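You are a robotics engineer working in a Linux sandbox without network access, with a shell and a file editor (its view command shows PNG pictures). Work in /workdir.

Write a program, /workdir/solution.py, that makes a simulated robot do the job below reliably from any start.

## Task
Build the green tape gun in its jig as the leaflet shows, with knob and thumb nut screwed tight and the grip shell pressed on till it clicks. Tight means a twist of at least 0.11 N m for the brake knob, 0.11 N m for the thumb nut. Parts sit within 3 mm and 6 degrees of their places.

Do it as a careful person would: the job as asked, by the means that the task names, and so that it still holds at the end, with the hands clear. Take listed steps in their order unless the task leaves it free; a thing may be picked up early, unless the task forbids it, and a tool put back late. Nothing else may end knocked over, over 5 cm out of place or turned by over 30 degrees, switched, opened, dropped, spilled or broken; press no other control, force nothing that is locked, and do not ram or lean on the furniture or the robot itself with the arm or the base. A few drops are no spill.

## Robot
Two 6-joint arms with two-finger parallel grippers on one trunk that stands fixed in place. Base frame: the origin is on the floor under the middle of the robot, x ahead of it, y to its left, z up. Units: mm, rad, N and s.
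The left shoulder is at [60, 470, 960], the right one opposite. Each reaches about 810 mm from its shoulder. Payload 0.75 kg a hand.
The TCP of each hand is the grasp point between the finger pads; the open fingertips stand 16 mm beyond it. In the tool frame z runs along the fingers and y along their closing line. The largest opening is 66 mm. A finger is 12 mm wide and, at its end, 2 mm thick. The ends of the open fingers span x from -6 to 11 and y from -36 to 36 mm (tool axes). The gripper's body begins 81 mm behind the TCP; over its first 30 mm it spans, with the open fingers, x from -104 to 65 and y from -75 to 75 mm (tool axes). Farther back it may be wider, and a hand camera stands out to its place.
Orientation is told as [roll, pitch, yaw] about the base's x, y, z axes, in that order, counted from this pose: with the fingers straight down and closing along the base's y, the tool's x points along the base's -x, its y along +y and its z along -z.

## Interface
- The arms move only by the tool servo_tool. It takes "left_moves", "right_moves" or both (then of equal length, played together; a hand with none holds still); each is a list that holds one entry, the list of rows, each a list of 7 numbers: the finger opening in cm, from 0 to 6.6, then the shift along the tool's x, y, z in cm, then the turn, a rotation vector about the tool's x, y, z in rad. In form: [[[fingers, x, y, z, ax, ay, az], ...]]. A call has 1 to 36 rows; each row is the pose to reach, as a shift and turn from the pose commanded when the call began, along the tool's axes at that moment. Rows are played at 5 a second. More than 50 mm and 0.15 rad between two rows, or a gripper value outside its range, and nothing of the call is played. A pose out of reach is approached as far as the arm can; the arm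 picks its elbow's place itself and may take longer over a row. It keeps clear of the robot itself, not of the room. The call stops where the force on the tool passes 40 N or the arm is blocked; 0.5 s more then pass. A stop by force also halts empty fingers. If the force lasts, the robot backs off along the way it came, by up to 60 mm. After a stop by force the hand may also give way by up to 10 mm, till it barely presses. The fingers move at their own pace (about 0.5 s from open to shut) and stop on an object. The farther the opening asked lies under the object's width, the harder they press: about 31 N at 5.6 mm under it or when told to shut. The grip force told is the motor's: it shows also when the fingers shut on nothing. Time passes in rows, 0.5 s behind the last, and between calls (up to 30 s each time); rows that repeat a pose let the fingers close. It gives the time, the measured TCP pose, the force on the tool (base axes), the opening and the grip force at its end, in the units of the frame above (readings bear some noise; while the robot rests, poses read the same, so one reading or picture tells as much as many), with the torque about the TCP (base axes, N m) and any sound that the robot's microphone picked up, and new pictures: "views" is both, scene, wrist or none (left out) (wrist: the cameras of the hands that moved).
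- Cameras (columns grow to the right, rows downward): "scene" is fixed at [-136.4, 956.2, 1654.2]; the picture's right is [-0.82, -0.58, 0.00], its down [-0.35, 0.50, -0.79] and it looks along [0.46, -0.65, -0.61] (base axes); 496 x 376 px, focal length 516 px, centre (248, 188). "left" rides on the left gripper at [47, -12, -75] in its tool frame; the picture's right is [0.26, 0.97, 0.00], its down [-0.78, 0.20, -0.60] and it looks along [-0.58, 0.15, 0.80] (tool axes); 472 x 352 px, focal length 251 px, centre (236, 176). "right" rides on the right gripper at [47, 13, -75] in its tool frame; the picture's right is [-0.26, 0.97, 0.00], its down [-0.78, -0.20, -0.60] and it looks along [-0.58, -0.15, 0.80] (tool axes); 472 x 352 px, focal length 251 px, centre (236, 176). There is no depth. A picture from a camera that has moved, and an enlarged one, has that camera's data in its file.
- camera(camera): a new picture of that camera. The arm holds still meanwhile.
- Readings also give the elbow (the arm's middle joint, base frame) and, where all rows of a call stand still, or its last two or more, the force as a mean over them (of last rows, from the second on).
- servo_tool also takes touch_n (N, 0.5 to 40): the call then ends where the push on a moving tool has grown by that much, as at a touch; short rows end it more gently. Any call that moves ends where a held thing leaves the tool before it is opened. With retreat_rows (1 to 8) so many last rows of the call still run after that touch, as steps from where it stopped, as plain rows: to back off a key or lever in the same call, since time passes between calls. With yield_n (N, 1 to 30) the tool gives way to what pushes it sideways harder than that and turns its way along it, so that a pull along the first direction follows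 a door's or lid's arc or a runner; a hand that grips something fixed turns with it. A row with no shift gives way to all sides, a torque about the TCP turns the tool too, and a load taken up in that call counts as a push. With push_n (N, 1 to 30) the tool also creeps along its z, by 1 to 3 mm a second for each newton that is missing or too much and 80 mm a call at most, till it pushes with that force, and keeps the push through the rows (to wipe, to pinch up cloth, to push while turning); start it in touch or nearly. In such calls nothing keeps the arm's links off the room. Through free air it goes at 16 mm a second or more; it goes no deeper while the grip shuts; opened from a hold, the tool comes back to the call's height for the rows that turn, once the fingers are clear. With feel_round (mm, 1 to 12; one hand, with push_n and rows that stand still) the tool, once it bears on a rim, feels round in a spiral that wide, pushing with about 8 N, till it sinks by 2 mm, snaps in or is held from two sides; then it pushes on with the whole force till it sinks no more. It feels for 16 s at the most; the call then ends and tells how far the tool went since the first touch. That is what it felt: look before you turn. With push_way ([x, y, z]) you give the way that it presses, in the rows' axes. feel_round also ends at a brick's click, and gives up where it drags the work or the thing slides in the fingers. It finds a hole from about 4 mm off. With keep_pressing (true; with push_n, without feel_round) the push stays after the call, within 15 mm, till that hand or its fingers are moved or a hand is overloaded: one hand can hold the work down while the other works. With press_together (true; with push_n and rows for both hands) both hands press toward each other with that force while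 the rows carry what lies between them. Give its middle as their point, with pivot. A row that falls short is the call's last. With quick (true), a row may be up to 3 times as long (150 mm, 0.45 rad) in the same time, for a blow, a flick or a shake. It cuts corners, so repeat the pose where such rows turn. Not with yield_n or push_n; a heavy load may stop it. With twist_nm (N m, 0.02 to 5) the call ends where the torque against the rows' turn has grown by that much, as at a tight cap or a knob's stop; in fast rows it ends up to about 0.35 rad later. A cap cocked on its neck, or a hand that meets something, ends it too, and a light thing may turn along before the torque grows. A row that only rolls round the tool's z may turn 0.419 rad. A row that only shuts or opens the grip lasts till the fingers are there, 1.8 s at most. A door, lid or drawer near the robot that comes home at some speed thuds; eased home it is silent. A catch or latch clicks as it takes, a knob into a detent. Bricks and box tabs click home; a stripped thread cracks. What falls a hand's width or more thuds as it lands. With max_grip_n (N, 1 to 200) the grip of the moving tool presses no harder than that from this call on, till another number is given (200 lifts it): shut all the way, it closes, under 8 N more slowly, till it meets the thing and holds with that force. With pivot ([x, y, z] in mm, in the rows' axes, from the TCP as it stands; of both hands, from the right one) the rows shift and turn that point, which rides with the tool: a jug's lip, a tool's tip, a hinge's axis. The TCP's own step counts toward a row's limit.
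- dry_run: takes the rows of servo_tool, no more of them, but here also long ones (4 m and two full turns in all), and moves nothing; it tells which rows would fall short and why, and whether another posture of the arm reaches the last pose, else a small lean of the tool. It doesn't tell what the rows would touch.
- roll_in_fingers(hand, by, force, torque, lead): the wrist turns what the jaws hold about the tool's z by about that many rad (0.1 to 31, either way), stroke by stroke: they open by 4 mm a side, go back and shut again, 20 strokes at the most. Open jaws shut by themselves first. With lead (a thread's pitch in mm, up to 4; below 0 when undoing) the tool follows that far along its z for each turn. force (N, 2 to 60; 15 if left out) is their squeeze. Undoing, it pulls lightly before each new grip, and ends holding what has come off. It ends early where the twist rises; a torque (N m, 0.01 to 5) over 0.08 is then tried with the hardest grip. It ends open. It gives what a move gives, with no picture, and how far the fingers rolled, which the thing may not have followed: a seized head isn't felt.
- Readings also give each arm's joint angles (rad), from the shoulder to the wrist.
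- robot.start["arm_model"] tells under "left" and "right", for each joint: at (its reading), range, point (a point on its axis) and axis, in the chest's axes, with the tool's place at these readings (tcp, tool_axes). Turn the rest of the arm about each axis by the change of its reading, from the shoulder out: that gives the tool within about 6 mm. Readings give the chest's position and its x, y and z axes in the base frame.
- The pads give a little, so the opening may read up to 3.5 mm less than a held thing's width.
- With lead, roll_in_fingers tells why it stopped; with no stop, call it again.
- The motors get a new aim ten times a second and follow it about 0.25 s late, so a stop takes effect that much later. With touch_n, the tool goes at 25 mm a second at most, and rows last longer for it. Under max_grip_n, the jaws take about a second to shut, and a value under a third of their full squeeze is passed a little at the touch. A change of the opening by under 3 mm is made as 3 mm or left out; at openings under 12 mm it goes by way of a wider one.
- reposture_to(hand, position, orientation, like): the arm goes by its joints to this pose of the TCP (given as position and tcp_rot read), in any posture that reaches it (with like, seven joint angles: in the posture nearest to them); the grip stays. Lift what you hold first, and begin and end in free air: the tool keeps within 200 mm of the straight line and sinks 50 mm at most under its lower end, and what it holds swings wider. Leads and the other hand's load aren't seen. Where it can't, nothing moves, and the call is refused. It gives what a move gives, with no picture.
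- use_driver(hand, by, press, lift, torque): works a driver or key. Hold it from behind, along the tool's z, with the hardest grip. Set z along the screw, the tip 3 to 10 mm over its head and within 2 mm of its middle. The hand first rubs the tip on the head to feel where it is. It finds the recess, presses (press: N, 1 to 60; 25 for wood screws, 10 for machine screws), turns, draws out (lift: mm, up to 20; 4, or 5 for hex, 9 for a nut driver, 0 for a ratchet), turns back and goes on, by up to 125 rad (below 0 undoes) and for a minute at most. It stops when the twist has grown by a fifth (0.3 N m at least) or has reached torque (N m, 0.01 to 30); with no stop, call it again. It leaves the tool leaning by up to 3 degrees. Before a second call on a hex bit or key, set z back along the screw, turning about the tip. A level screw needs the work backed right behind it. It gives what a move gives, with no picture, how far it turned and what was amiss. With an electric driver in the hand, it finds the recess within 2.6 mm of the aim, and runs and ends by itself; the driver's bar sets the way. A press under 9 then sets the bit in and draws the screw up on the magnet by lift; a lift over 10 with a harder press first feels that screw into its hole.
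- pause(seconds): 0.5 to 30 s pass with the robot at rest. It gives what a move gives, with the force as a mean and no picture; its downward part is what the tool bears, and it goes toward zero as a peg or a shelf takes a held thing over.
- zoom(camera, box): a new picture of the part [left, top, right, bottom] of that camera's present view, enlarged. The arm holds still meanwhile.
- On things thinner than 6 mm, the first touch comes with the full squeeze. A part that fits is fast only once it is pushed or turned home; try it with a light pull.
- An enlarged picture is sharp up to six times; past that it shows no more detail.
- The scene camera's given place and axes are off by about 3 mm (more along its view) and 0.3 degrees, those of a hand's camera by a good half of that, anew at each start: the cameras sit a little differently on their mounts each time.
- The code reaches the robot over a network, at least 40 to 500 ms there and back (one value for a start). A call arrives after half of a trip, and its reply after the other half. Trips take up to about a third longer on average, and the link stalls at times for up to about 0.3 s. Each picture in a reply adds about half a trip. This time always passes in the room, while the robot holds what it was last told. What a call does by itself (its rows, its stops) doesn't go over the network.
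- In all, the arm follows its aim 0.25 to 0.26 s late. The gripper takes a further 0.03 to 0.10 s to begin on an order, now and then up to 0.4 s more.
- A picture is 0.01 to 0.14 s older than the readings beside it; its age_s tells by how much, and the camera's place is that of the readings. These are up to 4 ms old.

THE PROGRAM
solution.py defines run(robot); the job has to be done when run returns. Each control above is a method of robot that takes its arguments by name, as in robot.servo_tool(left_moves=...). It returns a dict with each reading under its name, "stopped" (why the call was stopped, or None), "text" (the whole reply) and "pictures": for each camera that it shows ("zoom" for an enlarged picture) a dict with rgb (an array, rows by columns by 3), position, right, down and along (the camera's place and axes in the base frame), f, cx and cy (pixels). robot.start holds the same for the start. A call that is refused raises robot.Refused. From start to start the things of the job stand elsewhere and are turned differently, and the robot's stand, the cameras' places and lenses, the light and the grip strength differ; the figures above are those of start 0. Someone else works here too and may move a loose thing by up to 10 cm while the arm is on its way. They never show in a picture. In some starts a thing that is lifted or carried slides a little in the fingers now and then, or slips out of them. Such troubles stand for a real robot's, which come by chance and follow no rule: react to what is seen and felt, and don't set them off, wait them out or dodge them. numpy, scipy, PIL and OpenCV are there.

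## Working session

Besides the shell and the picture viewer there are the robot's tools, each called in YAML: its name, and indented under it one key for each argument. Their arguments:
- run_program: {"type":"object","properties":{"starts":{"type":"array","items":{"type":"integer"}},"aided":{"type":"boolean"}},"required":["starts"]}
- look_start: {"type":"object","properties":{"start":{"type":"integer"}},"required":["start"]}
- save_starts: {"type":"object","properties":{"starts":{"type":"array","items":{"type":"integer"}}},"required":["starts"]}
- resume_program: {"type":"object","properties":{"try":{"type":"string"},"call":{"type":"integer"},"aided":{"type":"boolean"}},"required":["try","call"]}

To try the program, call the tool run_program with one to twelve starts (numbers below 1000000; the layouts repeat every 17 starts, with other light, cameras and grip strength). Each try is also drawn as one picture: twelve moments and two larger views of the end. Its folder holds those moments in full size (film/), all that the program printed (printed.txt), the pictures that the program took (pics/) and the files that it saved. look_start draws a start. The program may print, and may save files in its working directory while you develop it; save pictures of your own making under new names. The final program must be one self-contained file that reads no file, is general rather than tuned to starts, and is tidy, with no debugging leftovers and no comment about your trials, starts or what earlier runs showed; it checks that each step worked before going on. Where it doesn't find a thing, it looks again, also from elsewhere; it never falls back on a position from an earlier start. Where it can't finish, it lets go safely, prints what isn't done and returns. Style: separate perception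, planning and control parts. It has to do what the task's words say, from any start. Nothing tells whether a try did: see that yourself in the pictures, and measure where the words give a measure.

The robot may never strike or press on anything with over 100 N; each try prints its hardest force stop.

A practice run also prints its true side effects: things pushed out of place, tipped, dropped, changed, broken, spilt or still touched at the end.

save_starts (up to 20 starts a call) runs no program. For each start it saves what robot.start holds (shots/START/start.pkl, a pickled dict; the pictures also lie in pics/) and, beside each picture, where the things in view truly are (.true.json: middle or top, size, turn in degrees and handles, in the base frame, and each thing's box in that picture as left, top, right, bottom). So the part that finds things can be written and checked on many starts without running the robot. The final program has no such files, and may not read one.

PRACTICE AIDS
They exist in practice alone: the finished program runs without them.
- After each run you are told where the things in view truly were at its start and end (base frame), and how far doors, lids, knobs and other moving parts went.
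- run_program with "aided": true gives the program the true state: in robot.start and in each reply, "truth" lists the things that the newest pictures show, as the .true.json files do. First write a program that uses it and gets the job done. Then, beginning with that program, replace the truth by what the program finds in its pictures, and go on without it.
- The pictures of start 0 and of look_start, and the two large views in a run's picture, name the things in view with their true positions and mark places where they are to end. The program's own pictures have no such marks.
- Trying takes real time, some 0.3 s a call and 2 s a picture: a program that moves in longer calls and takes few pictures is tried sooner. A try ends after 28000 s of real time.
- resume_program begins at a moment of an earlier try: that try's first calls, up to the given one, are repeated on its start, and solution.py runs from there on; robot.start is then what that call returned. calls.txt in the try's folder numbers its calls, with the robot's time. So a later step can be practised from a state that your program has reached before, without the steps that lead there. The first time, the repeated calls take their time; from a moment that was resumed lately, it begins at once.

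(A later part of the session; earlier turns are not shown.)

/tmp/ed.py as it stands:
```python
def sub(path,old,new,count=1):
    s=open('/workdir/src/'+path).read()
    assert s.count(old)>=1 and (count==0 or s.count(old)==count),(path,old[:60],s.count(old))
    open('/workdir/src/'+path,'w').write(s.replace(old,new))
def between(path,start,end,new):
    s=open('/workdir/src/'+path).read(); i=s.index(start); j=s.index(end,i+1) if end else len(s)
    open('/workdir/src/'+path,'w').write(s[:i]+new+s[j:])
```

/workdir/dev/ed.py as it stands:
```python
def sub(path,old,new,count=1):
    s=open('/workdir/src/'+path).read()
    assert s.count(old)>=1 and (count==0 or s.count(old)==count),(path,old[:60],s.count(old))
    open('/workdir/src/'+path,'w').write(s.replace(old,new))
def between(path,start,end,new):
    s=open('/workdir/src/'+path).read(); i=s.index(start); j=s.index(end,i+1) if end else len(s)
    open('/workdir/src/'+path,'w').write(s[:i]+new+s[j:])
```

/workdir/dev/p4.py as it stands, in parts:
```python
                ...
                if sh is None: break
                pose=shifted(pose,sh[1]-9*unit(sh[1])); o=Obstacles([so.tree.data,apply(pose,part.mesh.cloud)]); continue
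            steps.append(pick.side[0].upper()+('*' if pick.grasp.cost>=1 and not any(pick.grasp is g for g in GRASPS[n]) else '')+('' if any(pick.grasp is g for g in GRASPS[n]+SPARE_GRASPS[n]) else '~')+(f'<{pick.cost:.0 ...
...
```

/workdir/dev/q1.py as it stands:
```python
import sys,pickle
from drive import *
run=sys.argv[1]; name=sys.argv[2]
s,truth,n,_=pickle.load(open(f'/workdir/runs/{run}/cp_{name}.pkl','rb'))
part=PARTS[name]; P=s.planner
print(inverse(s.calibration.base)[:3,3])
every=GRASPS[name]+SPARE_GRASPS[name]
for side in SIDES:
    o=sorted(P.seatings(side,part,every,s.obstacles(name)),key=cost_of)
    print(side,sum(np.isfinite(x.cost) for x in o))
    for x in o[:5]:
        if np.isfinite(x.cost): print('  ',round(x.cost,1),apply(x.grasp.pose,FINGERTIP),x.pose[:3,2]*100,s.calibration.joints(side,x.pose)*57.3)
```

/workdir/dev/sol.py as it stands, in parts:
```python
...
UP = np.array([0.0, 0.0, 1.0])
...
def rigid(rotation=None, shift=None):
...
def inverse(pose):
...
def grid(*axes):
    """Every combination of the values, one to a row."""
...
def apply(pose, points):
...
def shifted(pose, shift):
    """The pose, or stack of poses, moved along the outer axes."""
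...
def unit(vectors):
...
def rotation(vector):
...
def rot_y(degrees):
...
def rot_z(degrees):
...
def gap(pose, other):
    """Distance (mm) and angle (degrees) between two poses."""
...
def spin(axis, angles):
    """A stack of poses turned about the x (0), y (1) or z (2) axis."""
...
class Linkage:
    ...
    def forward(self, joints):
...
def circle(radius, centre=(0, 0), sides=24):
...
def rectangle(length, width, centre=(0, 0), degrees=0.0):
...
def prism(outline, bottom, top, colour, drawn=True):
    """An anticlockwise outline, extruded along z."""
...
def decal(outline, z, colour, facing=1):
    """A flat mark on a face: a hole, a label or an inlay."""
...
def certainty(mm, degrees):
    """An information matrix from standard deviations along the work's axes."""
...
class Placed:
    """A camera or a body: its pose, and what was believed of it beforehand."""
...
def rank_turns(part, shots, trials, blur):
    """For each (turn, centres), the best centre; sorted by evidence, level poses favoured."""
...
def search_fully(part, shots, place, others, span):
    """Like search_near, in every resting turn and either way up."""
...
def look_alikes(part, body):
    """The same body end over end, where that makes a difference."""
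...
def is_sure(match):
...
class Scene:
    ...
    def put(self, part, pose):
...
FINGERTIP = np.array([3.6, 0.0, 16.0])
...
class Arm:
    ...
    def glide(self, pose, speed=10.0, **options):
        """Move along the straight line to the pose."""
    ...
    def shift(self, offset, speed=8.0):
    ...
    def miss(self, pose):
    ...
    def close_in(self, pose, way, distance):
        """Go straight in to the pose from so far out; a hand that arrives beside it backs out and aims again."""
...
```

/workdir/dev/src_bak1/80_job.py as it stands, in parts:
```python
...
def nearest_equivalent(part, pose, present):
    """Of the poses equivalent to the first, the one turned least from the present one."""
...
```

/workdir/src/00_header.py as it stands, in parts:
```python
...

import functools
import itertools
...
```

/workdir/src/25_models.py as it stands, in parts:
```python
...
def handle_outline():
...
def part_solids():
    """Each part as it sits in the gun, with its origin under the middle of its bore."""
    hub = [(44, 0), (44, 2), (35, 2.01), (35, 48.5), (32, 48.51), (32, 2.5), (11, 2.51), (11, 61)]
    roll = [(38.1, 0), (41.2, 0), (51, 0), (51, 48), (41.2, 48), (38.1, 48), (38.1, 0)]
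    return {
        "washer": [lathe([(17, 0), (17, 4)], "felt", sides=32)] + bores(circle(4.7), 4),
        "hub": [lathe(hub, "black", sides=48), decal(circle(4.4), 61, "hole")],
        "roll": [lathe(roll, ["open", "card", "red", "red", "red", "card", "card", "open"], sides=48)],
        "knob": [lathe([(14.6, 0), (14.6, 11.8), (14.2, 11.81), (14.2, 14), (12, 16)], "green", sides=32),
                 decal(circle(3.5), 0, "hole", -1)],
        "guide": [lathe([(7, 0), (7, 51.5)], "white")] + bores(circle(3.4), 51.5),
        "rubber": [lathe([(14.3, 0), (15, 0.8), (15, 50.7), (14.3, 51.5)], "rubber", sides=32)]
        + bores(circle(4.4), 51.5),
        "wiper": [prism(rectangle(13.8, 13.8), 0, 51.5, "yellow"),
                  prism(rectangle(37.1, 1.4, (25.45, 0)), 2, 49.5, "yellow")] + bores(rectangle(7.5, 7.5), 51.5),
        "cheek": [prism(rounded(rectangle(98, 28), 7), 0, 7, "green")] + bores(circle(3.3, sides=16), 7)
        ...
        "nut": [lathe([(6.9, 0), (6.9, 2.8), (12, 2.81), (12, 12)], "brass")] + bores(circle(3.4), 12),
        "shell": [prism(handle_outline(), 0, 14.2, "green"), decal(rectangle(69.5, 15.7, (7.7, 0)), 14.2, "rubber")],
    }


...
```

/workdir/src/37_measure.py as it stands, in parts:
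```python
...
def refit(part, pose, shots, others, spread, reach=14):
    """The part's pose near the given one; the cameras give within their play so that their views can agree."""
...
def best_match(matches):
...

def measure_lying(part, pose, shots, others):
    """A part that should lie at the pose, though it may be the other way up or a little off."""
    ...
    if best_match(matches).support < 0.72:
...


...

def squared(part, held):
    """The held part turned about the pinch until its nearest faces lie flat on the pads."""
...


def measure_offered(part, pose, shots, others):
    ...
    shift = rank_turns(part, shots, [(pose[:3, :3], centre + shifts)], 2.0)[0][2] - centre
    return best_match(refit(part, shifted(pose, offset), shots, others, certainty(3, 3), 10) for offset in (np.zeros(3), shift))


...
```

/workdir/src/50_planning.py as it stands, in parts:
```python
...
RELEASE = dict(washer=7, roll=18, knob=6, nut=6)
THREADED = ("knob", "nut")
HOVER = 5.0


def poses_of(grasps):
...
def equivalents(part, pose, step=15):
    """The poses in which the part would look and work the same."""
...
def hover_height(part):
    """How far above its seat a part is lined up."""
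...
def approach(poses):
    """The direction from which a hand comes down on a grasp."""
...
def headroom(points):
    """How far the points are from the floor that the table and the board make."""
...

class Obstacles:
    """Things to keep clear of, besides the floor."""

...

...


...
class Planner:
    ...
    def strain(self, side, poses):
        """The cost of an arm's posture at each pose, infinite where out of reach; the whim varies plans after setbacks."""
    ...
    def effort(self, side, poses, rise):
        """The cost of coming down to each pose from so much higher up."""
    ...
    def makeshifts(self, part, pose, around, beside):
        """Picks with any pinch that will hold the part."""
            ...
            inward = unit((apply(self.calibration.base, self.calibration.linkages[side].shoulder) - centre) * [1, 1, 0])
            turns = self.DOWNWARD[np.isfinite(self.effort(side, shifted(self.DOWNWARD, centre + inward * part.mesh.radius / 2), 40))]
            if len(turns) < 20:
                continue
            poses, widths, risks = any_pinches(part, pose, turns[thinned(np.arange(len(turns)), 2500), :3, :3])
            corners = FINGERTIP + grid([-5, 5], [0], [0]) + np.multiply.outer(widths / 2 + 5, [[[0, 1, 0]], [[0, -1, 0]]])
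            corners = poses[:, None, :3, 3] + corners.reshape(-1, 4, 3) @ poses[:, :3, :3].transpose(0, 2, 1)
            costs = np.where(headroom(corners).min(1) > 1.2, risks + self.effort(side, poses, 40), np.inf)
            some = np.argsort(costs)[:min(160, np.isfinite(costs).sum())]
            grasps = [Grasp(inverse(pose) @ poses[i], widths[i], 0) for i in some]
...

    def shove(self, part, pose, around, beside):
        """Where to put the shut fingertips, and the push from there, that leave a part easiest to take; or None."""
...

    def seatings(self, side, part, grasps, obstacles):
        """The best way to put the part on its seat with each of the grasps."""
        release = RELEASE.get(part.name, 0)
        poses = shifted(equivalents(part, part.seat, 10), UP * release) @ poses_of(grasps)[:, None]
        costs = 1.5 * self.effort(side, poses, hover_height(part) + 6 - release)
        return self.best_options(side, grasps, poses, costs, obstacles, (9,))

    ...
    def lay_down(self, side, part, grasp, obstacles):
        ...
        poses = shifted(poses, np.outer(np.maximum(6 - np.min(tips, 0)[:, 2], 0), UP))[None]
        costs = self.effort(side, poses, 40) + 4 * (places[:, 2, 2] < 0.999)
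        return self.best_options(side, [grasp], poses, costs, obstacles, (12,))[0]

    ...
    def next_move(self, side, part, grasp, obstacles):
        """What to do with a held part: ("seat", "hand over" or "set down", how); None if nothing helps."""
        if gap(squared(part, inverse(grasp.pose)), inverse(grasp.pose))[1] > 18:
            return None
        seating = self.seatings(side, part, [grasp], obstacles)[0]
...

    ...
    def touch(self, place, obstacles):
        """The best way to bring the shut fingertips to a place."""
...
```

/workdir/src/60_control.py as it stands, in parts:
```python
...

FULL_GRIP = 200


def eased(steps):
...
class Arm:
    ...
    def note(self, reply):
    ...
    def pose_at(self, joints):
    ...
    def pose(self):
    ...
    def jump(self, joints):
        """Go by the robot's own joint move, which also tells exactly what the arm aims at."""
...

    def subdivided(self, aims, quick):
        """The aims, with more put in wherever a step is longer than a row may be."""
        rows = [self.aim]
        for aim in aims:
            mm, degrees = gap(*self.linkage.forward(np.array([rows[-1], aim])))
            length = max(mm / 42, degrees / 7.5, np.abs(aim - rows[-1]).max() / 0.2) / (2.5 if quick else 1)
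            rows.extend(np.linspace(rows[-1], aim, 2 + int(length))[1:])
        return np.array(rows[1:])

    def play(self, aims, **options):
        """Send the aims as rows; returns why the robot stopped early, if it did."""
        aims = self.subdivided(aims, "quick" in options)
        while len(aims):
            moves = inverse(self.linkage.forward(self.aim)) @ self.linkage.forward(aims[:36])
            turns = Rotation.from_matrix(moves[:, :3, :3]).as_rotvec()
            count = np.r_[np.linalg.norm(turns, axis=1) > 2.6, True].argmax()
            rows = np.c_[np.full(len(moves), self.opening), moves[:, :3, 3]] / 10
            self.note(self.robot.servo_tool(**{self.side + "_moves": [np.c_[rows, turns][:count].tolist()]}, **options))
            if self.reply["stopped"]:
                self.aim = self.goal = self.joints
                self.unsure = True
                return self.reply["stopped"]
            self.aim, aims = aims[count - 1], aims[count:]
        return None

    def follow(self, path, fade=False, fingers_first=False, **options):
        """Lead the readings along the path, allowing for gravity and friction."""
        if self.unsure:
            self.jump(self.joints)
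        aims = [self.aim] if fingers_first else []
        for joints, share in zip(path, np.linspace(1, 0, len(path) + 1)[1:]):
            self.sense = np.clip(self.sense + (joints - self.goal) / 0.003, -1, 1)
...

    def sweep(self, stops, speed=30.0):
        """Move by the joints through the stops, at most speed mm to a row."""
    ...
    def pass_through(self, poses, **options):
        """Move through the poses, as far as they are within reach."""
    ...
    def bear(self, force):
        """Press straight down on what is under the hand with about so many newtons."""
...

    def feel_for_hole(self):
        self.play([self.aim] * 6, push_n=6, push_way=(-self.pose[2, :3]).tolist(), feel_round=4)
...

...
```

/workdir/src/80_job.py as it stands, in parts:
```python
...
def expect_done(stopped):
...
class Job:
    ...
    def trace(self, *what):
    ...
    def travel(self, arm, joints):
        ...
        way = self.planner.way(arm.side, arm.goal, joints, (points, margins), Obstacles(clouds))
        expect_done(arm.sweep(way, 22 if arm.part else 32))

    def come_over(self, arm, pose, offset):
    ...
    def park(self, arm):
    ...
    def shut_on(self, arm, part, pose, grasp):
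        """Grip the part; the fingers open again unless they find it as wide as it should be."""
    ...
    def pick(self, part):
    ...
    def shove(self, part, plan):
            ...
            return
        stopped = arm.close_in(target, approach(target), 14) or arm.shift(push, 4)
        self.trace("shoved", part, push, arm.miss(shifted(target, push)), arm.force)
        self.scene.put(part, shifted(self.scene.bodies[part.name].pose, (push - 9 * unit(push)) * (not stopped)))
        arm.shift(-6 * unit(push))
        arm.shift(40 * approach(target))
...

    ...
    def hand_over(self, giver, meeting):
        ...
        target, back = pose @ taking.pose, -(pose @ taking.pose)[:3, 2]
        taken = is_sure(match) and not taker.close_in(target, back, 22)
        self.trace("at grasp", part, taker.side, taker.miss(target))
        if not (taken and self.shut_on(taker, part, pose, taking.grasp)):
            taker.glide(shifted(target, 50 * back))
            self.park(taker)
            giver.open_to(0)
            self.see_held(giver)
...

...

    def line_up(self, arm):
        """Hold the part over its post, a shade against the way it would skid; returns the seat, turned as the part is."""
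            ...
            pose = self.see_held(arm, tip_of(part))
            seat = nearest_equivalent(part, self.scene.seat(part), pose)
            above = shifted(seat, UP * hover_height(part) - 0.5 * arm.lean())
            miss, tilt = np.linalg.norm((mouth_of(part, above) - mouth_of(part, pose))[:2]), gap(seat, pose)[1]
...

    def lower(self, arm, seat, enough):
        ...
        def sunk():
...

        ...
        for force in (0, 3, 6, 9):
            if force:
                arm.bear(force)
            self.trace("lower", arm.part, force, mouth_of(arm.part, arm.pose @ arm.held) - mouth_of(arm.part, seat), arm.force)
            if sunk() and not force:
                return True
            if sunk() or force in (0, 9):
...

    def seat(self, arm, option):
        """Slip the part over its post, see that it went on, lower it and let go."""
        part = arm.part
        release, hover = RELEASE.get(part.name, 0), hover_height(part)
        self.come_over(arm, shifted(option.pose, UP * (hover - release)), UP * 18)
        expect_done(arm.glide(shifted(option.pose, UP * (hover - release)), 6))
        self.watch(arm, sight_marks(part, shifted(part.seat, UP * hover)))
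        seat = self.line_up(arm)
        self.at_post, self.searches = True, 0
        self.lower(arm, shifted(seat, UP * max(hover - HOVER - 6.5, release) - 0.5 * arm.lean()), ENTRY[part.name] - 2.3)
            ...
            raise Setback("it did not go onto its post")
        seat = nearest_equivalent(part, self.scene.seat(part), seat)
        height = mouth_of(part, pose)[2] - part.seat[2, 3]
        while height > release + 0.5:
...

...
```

```bash
cd /workdir/dev; cp -r ../src src_bak4; cat > e1.py <<'E'
from ed import *
# --- control
sub('60_control.py','''FULL_GRIP = 200
''','''FULL_GRIP = 200
ASTRAY = "it could not keep to its way"
''')
between('60_control.py','    def subdivided(self','    def follow(self','''    def subdivided(self, aims, quick):
        """The aims after the first, with more put in wherever a step is longer than a row may be."""
        rows = []
        for first, last in zip(aims, aims[1:]):
            mm, degrees = gap(*self.linkage.forward(np.array([first, last])))
            length = max(mm / 42, degrees / 7.5, np.abs(last - first).max() / 0.2) / (2.5 if quick else 1)
            rows.extend([last] if length < 1 else self.subdivided(np.linspace(first, last, 2 + int(length)), quick))
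        return np.array(rows)

    def play(self, aims, **options):
        """Send the aims as rows; returns why the robot stopped early, if it did."""
        aims = self.subdivided([self.aim, *aims], "quick" in options)
        while len(aims):
            moves = inverse(self.linkage.forward(self.aim)) @ self.linkage.forward(aims[:36])
            turns = Rotation.from_matrix(moves[:, :3, :3]).as_rotvec()
            count = np.r_[np.linalg.norm(turns, axis=1) > 2.6, True].argmax()
            rows = np.c_[np.full(len(moves), self.opening), moves[:, :3, 3]] / 10
            self.note(self.robot.servo_tool(**{self.side + "_moves": [np.c_[rows, turns][:count].tolist()]}, **options))
            self.aim, aims = aims[count - 1], aims[count:]
            astray = "out of reach" in self.reply["text"] or np.abs(self.joints - self.aim).max() > 0.6
            if self.reply["stopped"] or astray:
                self.aim = self.goal = self.joints
                self.unsure = True
                return self.reply["stopped"] or ASTRAY
        return None

''')
sub('60_control.py','''        if self.unsure:
            self.jump(self.joints)
''','''        if self.unsure:
            with contextlib.suppress(self.robot.Refused):
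                self.jump(self.joints)
''')
sub('60_control.py','''    def feel_for_hole(self):''','''    def wiggle(self, place):
        """Twist a little both ways about the upright through the place."""
        turns = spin(2, np.radians(3) * np.sin(np.linspace(0, 2 * np.pi, 15)[1:]))
        self.pass_through(rigid(None, place) @ turns @ rigid(None, -place) @ self.pose_at(self.goal))

    def feel_for_hole(self):''')
sub('00_header.py','import functools','import contextlib\nimport functools')
sub('80_job.py','''        expect_done(arm.sweep(way, 22 if arm.part else 32))
''','''        stopped = arm.sweep(way, 22 if arm.part else 32)
        if stopped == ASTRAY:
            arm.jump(joints - [0, 0.2, 0, 0, 0, 0])
            stopped = arm.sweep([arm.goal, joints], 22)
        expect_done(stopped)
''')
sub('80_job.py','''            if force:
                arm.bear(force)
''','''            if force:
                arm.bear(force)
            if force == 3 and not sunk() and not arm.part.round:
                arm.wiggle(seat[:3, 3])
''')
# --- shell faces
sub('25_models.py','''"shell": [prism(handle_outline(), 0, 14.2, "green"), decal(rectangle(69.5, 15.7, (7.7, 0)), 14.2, "rubber")],''',
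'''"shell": [prism(handle_outline(), 0, 14.2, "green"), decal(rectangle(69.5, 15.7, (7.7, 0)), 14.2, "rubber")]
        + [decal(circle(3.4, (x, 0), 16), 0, "hole", -1) for x in (34, -34)],''')
between('37_measure.py','def measure_lying','def squared','''def either_way(part, match, shots, others):
    """The match, unless the part end over end fits clearly better."""
    rivals = [refit(part, body.pose, shots, others, certainty(2.5, 3), 8) for body in look_alikes(part, Placed(match.pose))]
    return best_match([match] + [rival for rival in rivals if rival.score > match.score + 0.08 * abs(match.score) + 0.1])


def measure_lying(part, pose, shots, others):
    """A part that should lie at the pose, though it may be the other way up or a little off."""
    match = refit(part, pose, shots, others, certainty(2.5, 3))
    if match.support < 0.72:
        body = search_fully(part, shots, apply(pose, part.mesh.centre), others, 18)[2]
        body = min([body] + look_alikes(part, body), key=lambda body: gap(nearest_equivalent(part, body.pose, pose), pose)[1])
        match = best_match([match, refit(part, body.pose, shots, others, certainty(2.5, 3), 6)])
    return either_way(part, match, shots, others)


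def measure_held(part, hand, held, shots, others):
    """A held part, which may have slid along the fingers or swung between them."""
    matches = [refit(part, hand @ held, shots, others, certainty(2.5, 6))]
    if matches[0].support < 0.72:
        pinch = rigid(None, FINGERTIP - 5 * UP)
        slides = grid(np.arange(-16, 17, 2), [0], np.arange(-12, 21, 2)) @ hand[:3, :3].T
        poses = [hand @ pinch @ rigid(rot_y(swing)) @ inverse(pinch) @ start
                 for start in (held, squared(part, held)) for swing in range(-90, 91, 6)]
        ranked = rank_turns(part, shots, [(pose[:3, :3], apply(pose, part.mesh.centre) + slides) for pose in poses], 2.0)
        matches += [refit(part, rigid(turn, centre - turn @ part.mesh.centre), shots, others, certainty(2.5, 6), 8)
                    for _, turn, centre in ranked[:3]]
    match = best_match(matches)
    return match if match.support > 0.6 else either_way(part, match, shots, others)


''')
sub('37_measure.py','''    return best_match(refit(part, shifted(pose, offset), shots, others, certainty(3, 3), 10) for offset in (np.zeros(3), shift))
''','''    match = best_match(refit(part, shifted(pose, offset), shots, others, certainty(3, 3), 10) for offset in (np.zeros(3), shift))
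    return match if match.support > 0.6 else either_way(part, match, shots, others)
''')
E
python3 e1.py; cd ..; python3 build.py; cat dev/dumps.py; cat src/00_header.py
```

```text
from data import *
def load_dump(f):
    d=pickle.load(open(f,'rb')); part=PARTS[d['name']]; S=Scene(); S.frame.pose=d['others']['frame']; S.frame.expected=np.eye(4)
    for n,p in d['others'].items():
        if n in PARTS: S.put(PARTS[n],p)
    shots=[]
    for e in d['shots']:
        if not e['enlarged']: cam=Placed(e['camera'])
        s=Shot(e,cam); s.enlarged=e['enlarged']; s.wood=e['wood']; s.free=np.unpackbits(e['free'])[:s.width*s.height].reshape(s.height,s.width)
        s.blockers=[Placed(p,None,hand_mesh(min(a,b) if len(shots)>0 and not(len(shots)==1 and s.enlarged) else max(a,b)),'hand') for p,a,b in e['blockers']]
        shots.append(s)
    return d,part,S,shots
def by_camera(shots):
    out=[]
    for s in shots:
        if s.enlarged: out[-1].append(s)
        else: out.append([s])
    return out
"""Builds the green tape gun in its jig.

Lengths are in mm.  Everything is planned in the work frame, whose origin is
the middle of the board's top.  The file has five parts: geometry, shapes,
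perception, planning and control, followed by the job itself.
"""

import contextlib
import functools
import itertools
import re
from collections import namedtuple

import cv2
import numpy as np
from scipy.ndimage import gaussian_filter1d
from scipy.spatial import cKDTree
from scipy.spatial.transform import Rotation
```

```bash
cd /workdir; cat src/30_fit.py
```

```text
# ======================================================================
# Perception: fitting models to the edges in pictures
# ======================================================================


def certainty(mm, degrees):
    """An information matrix from standard deviations along the work's axes."""
    spread = np.r_[np.broadcast_to(mm, 3), np.radians(np.broadcast_to(degrees, 3))]
    return np.diag(1.0 / spread ** 2)


# Shades of each colour against the board's wood: brightness, red over green and
# green over blue, then their spreads (hundredths of a natural logarithm).
SHADES = {
    "wood": [(-75, 0, 4, 47, 3, 8), (-20, 0, 1, 25, 3, 4), (0, 0, 0, 12, 2, 3)],
    "table": [(-114, -27, -42, 23, 4, 3), (-56, -21, -38, 23, 3, 3), (-106, -14, -29, 60, 5, 7)],
    "green": [(-96, -83, 32, 30, 25, 9), (-45, -92, 23, 15, 10, 5), (-20, -55, 12, 25, 18, 9)],
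    "red": [(-118, 89, -2, 29, 17, 9), (-117, 68, 14, 18, 12, 5), (-46, 82, -9, 20, 19, 8)],
    "yellow": [(-55, 8, 110, 35, 3, 16), (-19, 7, 90, 17, 3, 18), (10, 4, 40, 20, 3, 15)],
    "brass": [(-90, 10, 51, 52, 6, 20), (-33, 9, 62, 33, 3, 8), (38, -2, 0, 16, 4, 24)],
    "black": [(-202, -6, -25, 17, 4, 5), (-150, -2, -5, 40, 4, 10), (-99, -13, -25, 49, 3, 3)],
    "rubber": [(-144, -1, 1, 25, 3, 7), (-102, -8, -16, 39, 5, 6), (-65, -12, -25, 21, 2, 3)],
    "white": [(-41, -2, -2, 25, 3, 6), (-2, -6, -13, 15, 2, 3), (21, -9, -19, 18, 2, 4)],
    "felt": [(-65, -9, -11, 25, 3, 4), (3, -8, -15, 22, 4, 5), (21, -10, -16, 9, 2, 2)],
}
TINT_AXES = np.array([[1, 1, 1], [3, -3, 0], [0, 3, -3]], np.float32) / 3
TINT_LOW, TINT_STEP, TINT_COUNT = np.float32([-260, -140, -60]), np.float32([10, 2, 2]), (34, 141, 106)


def colour_tables():
    """For every tint, the log odds of each colour against the board and the table."""
    axes = [low + step * np.arange(count) for low, step, count in zip(TINT_LOW, TINT_STEP, TINT_COUNT)]
    density = {name: 0.0 for name in SHADES}
    for name, shades in SHADES.items():
        for shade in shades:
            bells = [np.exp(-0.5 * ((axis - mean) / spread) ** 2) / spread
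                     for axis, mean, spread in zip(axes, shade[:3], shade[3:])]
            density[name] += np.einsum("i,j,k->ijk", *bells).ravel()
    ground = 0.4 * (density["wood"] + density["table"]) + 0.02 * sum(density.values())
    return {name: np.float32(np.clip(np.log((density[name] + 1e-6) / (ground + 3e-6)), -2, 2)) for name in SHADES}


COLOUR_ODDS = colour_tables()


class Placed:
    """A camera or a body: its pose, and what was believed of it beforehand."""

    def __init__(self, pose, prior=None, mesh=None, name=""):
        self.pose = pose.copy()
        self.expected = pose.copy()
        self.prior = prior
        self.mesh = mesh
        self.name = name
        self.spread = None
        self.play = None


class Shot:
    """One picture, with the camera it was taken by."""

    def __init__(self, picture, camera):
        self.height, self.width = picture["rgb"].shape[:2]
        self.f = picture["f"]
        self.middle = np.array([picture["cx"], picture["cy"]]) - 0.5
        self.camera = camera
        self.enlarged = False
        self.log = np.log(picture["rgb"].astype(np.float32) + 18.0)
        self.free = np.ones((self.height, self.width), np.uint8)
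        self.blockers = []
        self.fields = {}
        self.wood = None

    def cover(self, solids):
        """Leave out the pixels behind solids given in the camera's frame."""
        for solid in solids:
            for band in zip(solid.rings, solid.rings[1:]):
                outline = cv2.convexHull(np.round(self.project(np.concatenate(band))).astype(np.int32))
                cv2.fillConvexPoly(self.free, outline, 0)
        size = 2 * int(1.5 + self.f / 200) + 1
        self.free = cv2.erode(self.free, np.ones((size, size), np.uint8))

    def project(self, points):
        """Pixels of points given in the camera's frame."""
        return self.f * points[..., :2] / np.maximum(points[..., 2:], 1.0) + self.middle

    def pixels(self, points):
        """Pixels of points given in the work's frame."""
        return self.project(apply(inverse(self.camera.pose), points))

    def rays(self, pixels):
        pixels = np.asarray(pixels, float)
        return np.concatenate([(pixels - self.middle) / self.f, np.ones(pixels.shape[:-1] + (1,))], -1)

    def inside(self, pixels, margin=3):
        bounded = np.clip(pixels, margin, np.array([self.width, self.height]) - 1 - margin)
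        whole = np.round(bounded).astype(int)
        return (bounded == pixels).all(-1) & (self.free[whole[..., 1], whole[..., 0]] > 0)

    def edge_field(self, blur):
        """How surely an edge runs through each pixel, with its direction doubled."""
        if blur not in self.fields:
            smooth = cv2.GaussianBlur(self.log, (0, 0), 0.9)
            gx, gy = cv2.Sobel(smooth, -1, 1, 0) / 8, cv2.Sobel(smooth, -1, 0, 1) / 8
            xx, yy, xy = (gx * gx).sum(2), (gy * gy).sum(2), (gx * gy).sum(2)
            field = np.dstack([xx - yy, 2 * xy]) * (self.free / (xx + yy + 0.002))[..., None]
            self.fields[blur] = cv2.GaussianBlur(field, (0, 0), blur)
        return self.fields[blur]

    def wood_tint(self, where=True):
        """The tint of the wood in this picture, or None if little of it shows."""
        tints = cv2.blur(self.log, (3, 3)) @ TINT_AXES.T
        woody = (np.abs(tints - [5.0, 0.05, 0.25]) < [0.6, 0.09, 0.11]).all(2) & (self.free > 0) & where
        return np.percentile(tints[woody], [60, 50, 50], axis=0).diagonal() if woody.sum() > 1500 else None

    def tints(self):
        if "tints" not in self.fields:
            self.fields["tints"] = cv2.GaussianBlur(self.log, (0, 0), 0.8) @ TINT_AXES.T - np.float32(self.wood)
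        return self.fields["tints"]

    def colour_odds(self, colour):
        """For each pixel, the log odds of that colour against the background."""
        if colour not in self.fields:
            cells = np.round((100 * self.tints() - TINT_LOW) / TINT_STEP).astype(int)
            cells = np.ravel_multi_index(np.moveaxis(cells, -1, 0), TINT_COUNT, mode="clip")
            self.fields[colour] = COLOUR_ODDS[colour][cells] * self.free
        return self.fields[colour]

    def sweep(self, image, points, centres):
        """The image's values at the points, shifted by each of the centres (camera's frame)."""
        x, y, z = np.float32(centres).T[:, :, None] + np.float32(points).T[:, None]
        z = np.float32(self.f) / np.maximum(z, 1)
        return cv2.remap(image, x * z + np.float32(self.middle[0]), y * z + np.float32(self.middle[1]), cv2.INTER_LINEAR)

    def edge_normals(self, points, tangents):
        """Pixels and doubled normals of edge points given in the camera's frame."""
        pixels = self.project(points)
        dx, dy = np.moveaxis(unit(self.project(points + 0.1 * tangents) - pixels), -1, 0)
        return pixels, np.stack([dy * dy - dx * dx, -2 * dx * dy], -1)

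    def relative(self, body):
        return inverse(self.camera.pose) @ body.pose

    def sample(self, image, pixels, border=cv2.BORDER_CONSTANT):
        places = pixels.reshape(len(pixels), -1, 2).astype(np.float32)
        values = cv2.remap(image, places, None, cv2.INTER_LINEAR, borderMode=border)
        return values.reshape(pixels.shape[:-1] + image.shape[2:])


def cast(shot, rays, bodies):
    """Depth, body and colour of the first surface along each ray."""
    depth = np.full(len(rays), np.inf)
    owner = np.full(len(rays), -1)
    colour = np.zeros(len(rays), int)
    directions = unit(rays)
    for number, body in enumerate(bodies):
        pose, mesh = shot.relative(body), body.mesh
        centre = apply(pose, mesh.centre)
        near = np.flatnonzero(centre @ centre - np.maximum(directions @ centre, 0) ** 2 < mesh.radius ** 2)
        if not len(near):
            continue
        a, b, c = apply(pose, mesh.corners)[mesh.triangles].transpose(1, 0, 2)
        walls = np.array([np.cross(b, a), np.cross(c, b), np.cross(a, c)])
        volume = (walls[0] * c).sum(1)
        facing = np.flatnonzero(volume > 0)
        walls = walls[:, facing]
        some = rays[near].astype(np.float32)
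        hit = some @ walls[0].T.astype(np.float32) >= 0
        hit &= some @ walls[1].T.astype(np.float32) >= 0
        hit &= some @ walls[2].T.astype(np.float32) >= 0
        ray, face = np.nonzero(hit)
        reach = volume[facing][face] / np.maximum((rays[near][ray] * walls.sum(0)[face]).sum(1), 1e-9)
        order = np.argsort(-reach)
        ray, face, reach = near[ray[order]], facing[face[order]], reach[order]
        nearer = reach < depth[ray]
        ray = ray[nearer]
        depth[ray], owner[ray], colour[ray] = reach[nearer], number, mesh.colours[face[nearer]]
    return depth, owner, colour


def visible_edges(shot, body, others, spacing=5.0, limit=450):
    """Indices of the body's edge points that show in the shot, and their spacing in pixels."""
    pose, mesh = shot.relative(body), body.mesh
    ids = mesh.edges_facing(inverse(pose)[:3, 3])
    points = apply(pose, mesh.points[ids])
    pixels = shot.project(points)
    keep = shot.inside(pixels) & (points[:, 2] > 20)
    ids, points, pixels = ids[keep], points[keep], pixels[keep]
    while True:
        cells = (pixels // spacing).astype(int) @ [1, 1000]
        kept = np.unique(cells, return_index=True)[1]
        if len(kept) <= 2 * limit:
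            break
        spacing *= 1.3
    ids, points = ids[kept], points[kept]
    depth = cast(shot, points / points[:, 2:], [body] + shot.blockers + [b for b in others if b is not body])[0]
    return ids[depth > points[:, 2] - 1.2], spacing


class Trace:
    """The picture's edges found beside a body's projected edge points."""

    PEAKS = 4

    def __init__(self, shot, body, others, reach, limit=450):
        self.shot, self.body = shot, body
        self.ids, self.spacing = visible_edges(shot, body, others, limit=limit)
        self.points = body.mesh.points[self.ids]
        self.support = np.zeros(len(self.ids))
        if not len(self.ids):
            return
        pose = shot.relative(body)
        self.pixels = shot.project(apply(pose, self.points))
        along = unit(shot.project(apply(pose, self.points + 0.1 * body.mesh.tangents[self.ids])) - self.pixels)
        self.across = along[:, ::-1] * [1, -1]
        steps = np.arange(-int(reach) - 3, int(reach) + 4)
        line = self.pixels[:, None] + steps[:, None] * self.across[:, None]
        band = line[:, :, None] + np.array([-2.0, -1.0, 0.0, 1.0, 2.0])[:, None] * along[:, None, None]
        profile = shot.sample(shot.log, band, cv2.BORDER_REPLICATE).mean(2)
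        slope = gaussian_filter1d(profile, 1.0, axis=1, order=1)
        grey = slope.mean(2)
        strength = np.sqrt(grey ** 2 + 2.0 * ((slope - grey[..., None]) ** 2).sum(2))
        left, mid, right = strength[:, :-2], strength[:, 1:-1], strength[:, 2:]
        peak = (mid > left) & (mid >= right) & shot.inside(line[:, 1:-1], 1)
        offset = steps[1:-1] + 0.5 * (left - right) / np.minimum(left - 2 * mid + right, -1e-9)
        weight = peak * mid ** 2 / (mid ** 2 + 0.035 ** 2)
        rank = np.argsort(-weight * np.exp(-0.5 * (steps[1:-1] / reach) ** 2), axis=1)[:, :self.PEAKS]
        self.weights = np.take_along_axis(weight, rank, 1)
        self.offsets = np.clip(np.take_along_axis(offset, rank, 1), -reach - 3, reach + 3)
        self.equations(1.0)

    def equations(self, blur):
        """Weighted residuals (pixels) and their gradients by the body's place."""
        shot = self.shot
        world = apply(self.body.pose, self.points)
        local = apply(inverse(shot.camera.pose), world)
        moved = ((shot.project(local) - self.pixels) * self.across).sum(1)
        misses = self.offsets - moved[:, None]
        odds = self.weights * np.exp(-0.5 * (misses / blur) ** 2)
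        total = odds.sum(1)
        self.support = total / (total + 0.15)
        residual = (odds * misses).sum(1) / (total + 1e-12)
        depth = np.maximum(local[:, 2:], 1.0)
        slope = np.c_[self.across, -(self.across * local[:, :2]).sum(1, keepdims=True) / depth] * shot.f / depth
        return world, slope @ shot.camera.pose[:3, :3].T, residual, self.support


def adjust(traces, blurs):
    """Move every camera and body that has a prior so that the edges agree."""
    traces = [t for t in traces if len(t.ids)]
    free = list({id(n): n for t in traces for n in (t.body, t.shot.camera) if n.prior is not None}.values())
    slots = {id(n): slice(6 * i, 6 * i + 6) for i, n in enumerate(free)}
    for blur in blurs:
        normal, pull = np.zeros((6 * len(free),) * 2), np.zeros(6 * len(free))
        for node in free:
            normal[slots[id(node)], slots[id(node)]] = node.prior
            pull[slots[id(node)]] = node.prior @ difference(node.expected, node.pose)
        for trace in traces:
            world, slope, residual, weight = trace.equations(blur)
            rows = np.zeros((len(world), len(pull)))
            for node, sign in ((trace.body, 1), (trace.shot.camera, -1)):
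                if id(node) in slots:
                    rows[:, slots[id(node)]] = sign * np.c_[slope, np.cross(world - node.pose[:3, 3], slope)]
            weighted = rows * (weight / (2.0 + blur ** 2))[:, None]
            normal += weighted.T @ rows
            pull += weighted.T @ residual
        if not free:
            return
        step = np.linalg.solve(normal, pull)
        for node in free:
            node.pose = nudged(node.pose, step[slots[id(node)]])
    for node in free:
        node.spread = np.linalg.inv(normal)[slots[id(node)], slots[id(node)]]


def fit(shots, bodies, others=(), reach=10.0, limit=450):
    """Fit from coarse to fine; returns the last traces."""
    everything = list(bodies) + [b for b in others if b not in bodies]
    while True:
        traces = [Trace(s, b, everything, reach, limit) for s in shots for b in bodies]
        last = reach <= 3.0
        adjust(traces, np.geomspace(reach / 2, 0.8 if last else reach / 4.5, 5))
        if last:
            return traces
        reach = max(reach / 2, 3.0)


def edges_in_view(shot, bodies, limit):
    """Points on the bodies' visible edges and their directions, in the camera's frame."""
    points, tangents = [], []
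    for body in bodies:
        ids, pose = visible_edges(shot, body, bodies, limit=limit)[0], shot.relative(body)
        points.append(apply(pose, body.mesh.points[ids]))
        tangents.append(body.mesh.tangents[ids] @ pose[:3, :3].T)
    return np.concatenate(points), np.concatenate(tangents)


def swing_camera(shot, bodies, degrees):
    """Turn a roughly known camera to where most of the bodies' edges match."""
    points, tangents = edges_in_view(shot, bodies, 200)
    if len(points) < 20:
        return
    middle = unit(unit(points).mean(0))
    across = unit(np.cross([0, 1, 0], middle))
    axes = np.array([across, np.cross(middle, across), middle])
    for span, step, blur in ((degrees, 0.8, 2.5), (0.8, 0.27, 1.0)):
        steps = np.arange(-span, span + 0.01, step)
        turns = Rotation.from_rotvec(grid(steps, steps, steps[::2]) @ axes, degrees=True).as_matrix()
        turns = turns.astype(np.float32)
        normals = shot.edge_normals(points, tangents)[1]
        pixels = shot.project(points.astype(np.float32) @ turns.transpose(0, 2, 1))
        turn = turns[(shot.sample(shot.edge_field(blur), pixels) * normals).sum((1, 2)).argmax()]
        points, tangents = points @ turn.T, tangents @ turn.T
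        shot.camera.pose = shot.camera.pose @ rigid(rotation(-rotation_vector(turn)))


def likely_cameras(shot, bodies, count):
    """Distinct poses, within the doubt about the camera, from which the bodies' edges match best."""
    pose = shot.camera.pose
    points, tangents = edges_in_view(shot, bodies, 120)
    if len(points) < 70:
        return []
    pixels, normals = shot.edge_normals(points, tangents)
    axes = 1.5 * np.linalg.cholesky(np.linalg.inv(shot.camera.prior) + np.linalg.inv(certainty(2, 0.5))).T
    slopes = np.float32([100 * (shot.project(apply(inverse(nudged(pose, axis / 100)) @ pose, points)) - pixels) for axis in axes])
    draws = np.random.default_rng(0).standard_normal((12000, 6), np.float32)

    def scores(some, blur):
        moved = np.float32(pixels) + np.tensordot(some.reshape(-1, 6), slopes, 1)
        return shot.sample(shot.edge_field(blur), moved).reshape(*some.shape[:-1], -1) @ np.float32(normals).ravel()

    best = draws[np.argsort(-scores(draws, 4.0))[:24]]
    for size, blur in ((0.3, 2.5), (0.12, 1.3)):
        near = best[:, None] + size * draws[:250]
        found = scores(near, blur)
        best = near[np.arange(len(near)), found.argmax(1)][np.argsort(-found.max(1))]
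    distinct = []
    for draw in best:
        if all(np.abs(np.tensordot(draw - other, slopes, 1)).mean() > 2 for other in distinct):
            distinct.append(draw)
    return [nudged(pose, draw @ axes) for draw in distinct[:count]]


def support_of(traces):
    """The share of the traced edge points that found an edge; zero if there are hardly any."""
    support = np.concatenate([trace.support for trace in traces])
    return support.mean() if len(support) > 8 else 0.0
```

```bash
cd /workdir/dev; cat > e2.py <<'E'
from ed import *
P='50_planning.py'
sub(P,'''THREADED = ("knob", "nut")
''','''# The shell's pegs are short enough to take it at a slant (degrees), which saves reach.
SLANTS = dict(shell=(0, 7, -7))
THREADED = ("knob", "nut")
''')
sub(P,'''        poses = shifted(equivalents(part, part.seat, 10), UP * release) @ poses_of(grasps)[:, None]
        costs = 1.5 * self.effort(side, poses, hover_height(part) + 6 - release)
''','''        seats = (equivalents(part, part.seat, 10)[:, None] @ spin(0, np.radians(SLANTS.get(part.name, [0])))).reshape(-1, 4, 4)
        poses = shifted(seats, UP * release) @ poses_of(grasps)[:, None]
        costs = 1.5 * self.effort(side, poses, hover_height(part) + 6 - release) + 30 * np.abs(seats[:, 2, 1])
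''')
sub(P,'''        costs = self.effort(side, poses, 40) + 4 * (places[:, 2, 2] < 0.999)
''','''        wrong = np.array([gap(nearest_equivalent(part, part.seat, place), place)[1] for place in places])
        costs = self.effort(side, poses, 40) + 3 * (places[:, 2, 2] < 0.999) + wrong / 30
''')
sub(P,'''class Obstacles:
''','''def askew(part, closings):
    """By how many degrees the closing lines, in the part's axes, miss its nearest pair of faces."""
    shares = np.abs(closings)
    if part.round:
        shares[..., 0] = np.hypot(shares[..., 0], shares[..., 1])
    return np.degrees(np.arccos(np.minimum(shares.max(-1), 1)))


def pushed(part, pose, contact, push):
    """Where a lying part slides to when a fingertip meets it at the contact and moves on by the push."""
    centre = apply(pose, part.mesh.centre)
    spread = np.linalg.norm((apply(pose, part.mesh.cloud) - centre)[:, :2], axis=1).mean() ** 2
    for step in np.tile(push / 5, (5, 1)):
        lever = (contact - centre) * [1, 1, 0]
        slide = (spread * step + lever * (lever @ step)) / (spread + lever @ lever)
        turn = rotation(np.cross(lever, slide) / spread)
        pose = rigid(turn, centre + slide - turn @ centre) @ pose
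        centre, contact = centre + slide, contact + step
    return pose


class Obstacles:
''')
sub(P,'''            turns = self.DOWNWARD[np.isfinite(self.effort(side, shifted(self.DOWNWARD, centre + inward * part.mesh.radius / 2), 40))]
            if len(turns) < 20:
                continue
''','''            turns = self.DOWNWARD[askew(part, self.DOWNWARD[:, :3, 1] @ pose[:3, :3]) < 22]
            turns = turns[np.isfinite(self.effort(side, shifted(turns, centre + inward * part.mesh.radius / 2), 40))]
            if len(turns) < 3:
                continue
''')
sub(P,'''            costs = np.where(headroom(corners).min(1) > 1.2, risks + self.effort(side, poses, 40), np.inf)
''','''            risks += (askew(part, poses[:, :3, 1] @ pose[:3, :3]) / 8) ** 2
            costs = np.where(headroom(corners).min(1) > 1.2, risks + self.effort(side, poses, 40), np.inf)
''')
between(P,'    def shove(self','    def seatings(self','''    def promise(self, part, pose, beside):
        """How hard a part would be to take if it lay at the pose."""
        cloud = apply(pose, part.mesh.cloud)
        picks = self.makeshifts(part, pose, Obstacles([beside.tree.data, cloud]), beside)
        shoulders = apply(self.calibration.base, [linkage.shoulder for linkage in self.calibration.linkages.values()])
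        return min([pick.cost for pick in picks] + [50]) + np.linalg.norm(cloud - shoulders[:, None], axis=-1).min() / 20

    def shove(self, part, pose, around, beside):
        """Where to put the shut fingertips, and the push from there, that leave a part easiest to take; or None."""
        centre, cloud = apply(pose, part.mesh.centre), apply(pose, part.mesh.cloud)
        along = unit(pose[:3, (np.ptp(part.mesh.corners, axis=0) * np.hypot(*pose[:2, :3])).argmax()] * [1, 1, 0])
        shoves = []
        for way in (rot_z(turn) @ along for turn in range(0, 360, 90)):
            ahead, aside = (cloud - centre) @ way, (cloud - centre) @ np.cross(UP, way)
            for offset in np.array([0, -0.75, 0.75][:1 + 2 * (aside.max() > 20)]) * aside.max():
                contact = centre + way * ahead[np.abs(aside - offset) < 6].min() + offset * np.cross(UP, way)
                start = min((self.touch(contact - RUN_UP * way + UP * rise, around) for rise in (-2, 1, 4)), key=cost_of)
                for length in (25, 45, 65) if np.isfinite(start.cost) else ():
                    moved = pushed(part, pose, contact, way * length)
                    points = apply(moved, part.mesh.cloud)
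                    if (np.isfinite(self.strain(start.side, shifted(start.pose, way * (length + RUN_UP))))
                            and beside.tree.query(points[::5], distance_upper_bound=3)[0].min() > 2
                            and (headroom(points) < -2).mean() < (headroom(cloud) < -2).mean() + 0.04):
                        shoves.append((start.cost + self.promise(part, moved, beside), start, way * length))
        return min(shoves, key=lambda shove: shove[0])[1:] if shoves else None

''')
sub(P,'''HOVER = 5.0
''','''HOVER, RUN_UP = 5.0, 11.0
''')
sub(P,'''        if gap(squared(part, inverse(grasp.pose)), inverse(grasp.pose))[1] > 18:
''','''        if askew(part, grasp.pose[:3, 1]) > 18:
''')
J='80_job.py'
between(J,'''        stopped = arm.close_in(target, approach(target), 14) or arm.shift(push, 4)''','''        arm.shift(-6 * unit(push))''','''        run_up = RUN_UP * unit(push)
        if not (arm.close_in(target, approach(target), 14) or arm.shift(run_up + push, 4)):
            self.scene.put(part, pushed(part, self.scene.bodies[part.name].pose, apply(target, FINGERTIP) + run_up, push))
        self.trace("shoved", part, push, arm.miss(shifted(target, run_up + push)), arm.force)
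''')
sub(J,'''        taken = is_sure(match) and not taker.close_in(target, back, 22)
        self.trace("at grasp", part, taker.side, taker.miss(target))
        if not (taken and self.shut_on(taker, part, pose, taking.grasp)):
            taker.glide(shifted(target, 50 * back))
            self.park(taker)
''','''        waiting, as_planned = taker.pose, gap(pose, expected)[1] < 30
        if is_sure(match) and not as_planned:
            giver.held = inverse(giver.pose) @ pose
        taken = is_sure(match) and as_planned and not taker.close_in(target, back, 22)
        self.trace("at grasp", part, taker.side, taker.miss(target))
        if not (taken and self.shut_on(taker, part, pose, taking.grasp)):
            taker.glide(waiting)
            self.park(taker)
''')
sub(J,'''    def line_up(self, arm):''','''    def line_up(self, arm, slant):''')
sub(J,'''            seat = nearest_equivalent(part, self.scene.seat(part), pose)
            above =''','''            seat = nearest_equivalent(part, self.scene.seat(part), pose) @ slant
            above =''')
sub(J,'''        seat = self.line_up(arm)
''','''        seat = self.line_up(arm, slant)
''')
sub(J,'''        release, hover = RELEASE.get(part.name, 0), hover_height(part)
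''','''        release, hover, planned = RELEASE.get(part.name, 0), hover_height(part), option.pose @ arm.held
        slant = rigid(nearest_equivalent(part, part.seat, planned)[:3, :3].T @ planned[:3, :3])
''')
sub(J,'''        seat = nearest_equivalent(part, self.scene.seat(part), seat)
''','''        seat = nearest_equivalent(part, self.scene.seat(part), seat) @ slant
''')
s=open('p4.py').read().replace("pose=shifted(pose,sh[1]-9*unit(sh[1]));","pose=pushed(part,pose,apply(sh[0].pose,FINGERTIP)+RUN_UP*unit(sh[1]),sh[1]);")
open('p4.py','w').write(s)
E
python3 e2.py; cd ..; python3 build.py; cd dev; export OMP_NUM_THREADS=1; python3 q1.py 023_start44 shell; time python3 p4.py all shell
```

```text
[556.3  48.3 747.6]
left 0
right 7
   9.9 [29.4  0.   4.9] [  9.3  64.3 -76. ] [ 27.   65.9  38.2  44.6  55.8 -84.3]
   11.2 [27.3  0.   7.3] [  8.6  70.7 -70.2] [ 25.9  65.3  41.4  52.2  54.2 -91. ]
   11.4 [30.   0.   4.5] [ 10.6  50.  -86. ] [ 29.2  67.9  30.9  30.6  61.6 107.4]
   11.4 [42.   0.   4.5] [ 10.6  50.  -86. ] [ 28.7  66.9  32.1  30.8  61.6 -73.3]
   12.1 [27.5  0.   7.1] [ 10.6  50.  -86. ] [ 29.4  68.2  29.8  30.4  62.2 108. ]
0 she:Rs0.5(2)
1 she:SHOVE[64. 12.  0.]R~s0.7(11)
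2 she:R*s0.4(2)
3 she:Rs0.5(1)
4 she:RdRs0.6(6)
5 she:SHOVE[-3. 25.  0.]SHOVE[-3. 25.  0.]SHOVE[-3. 25.  0.](21)
6 she:R*s0.3(1)
7 she:R*h<10>dRs0.6(15)
9 she:Rs0.5(2)
10 she:Rd<12>Rs0.5(6)
12 she:Rs0.4(1)
14 she:SHOVE[-44.  10.   0.]R*<9>d<15>Rs0.5(10)
15 she:Rs0.6(1)
16 she:Rs0.6(2)
real	1m24.077s
user	1m23.834s
sys	0m0.220s
```

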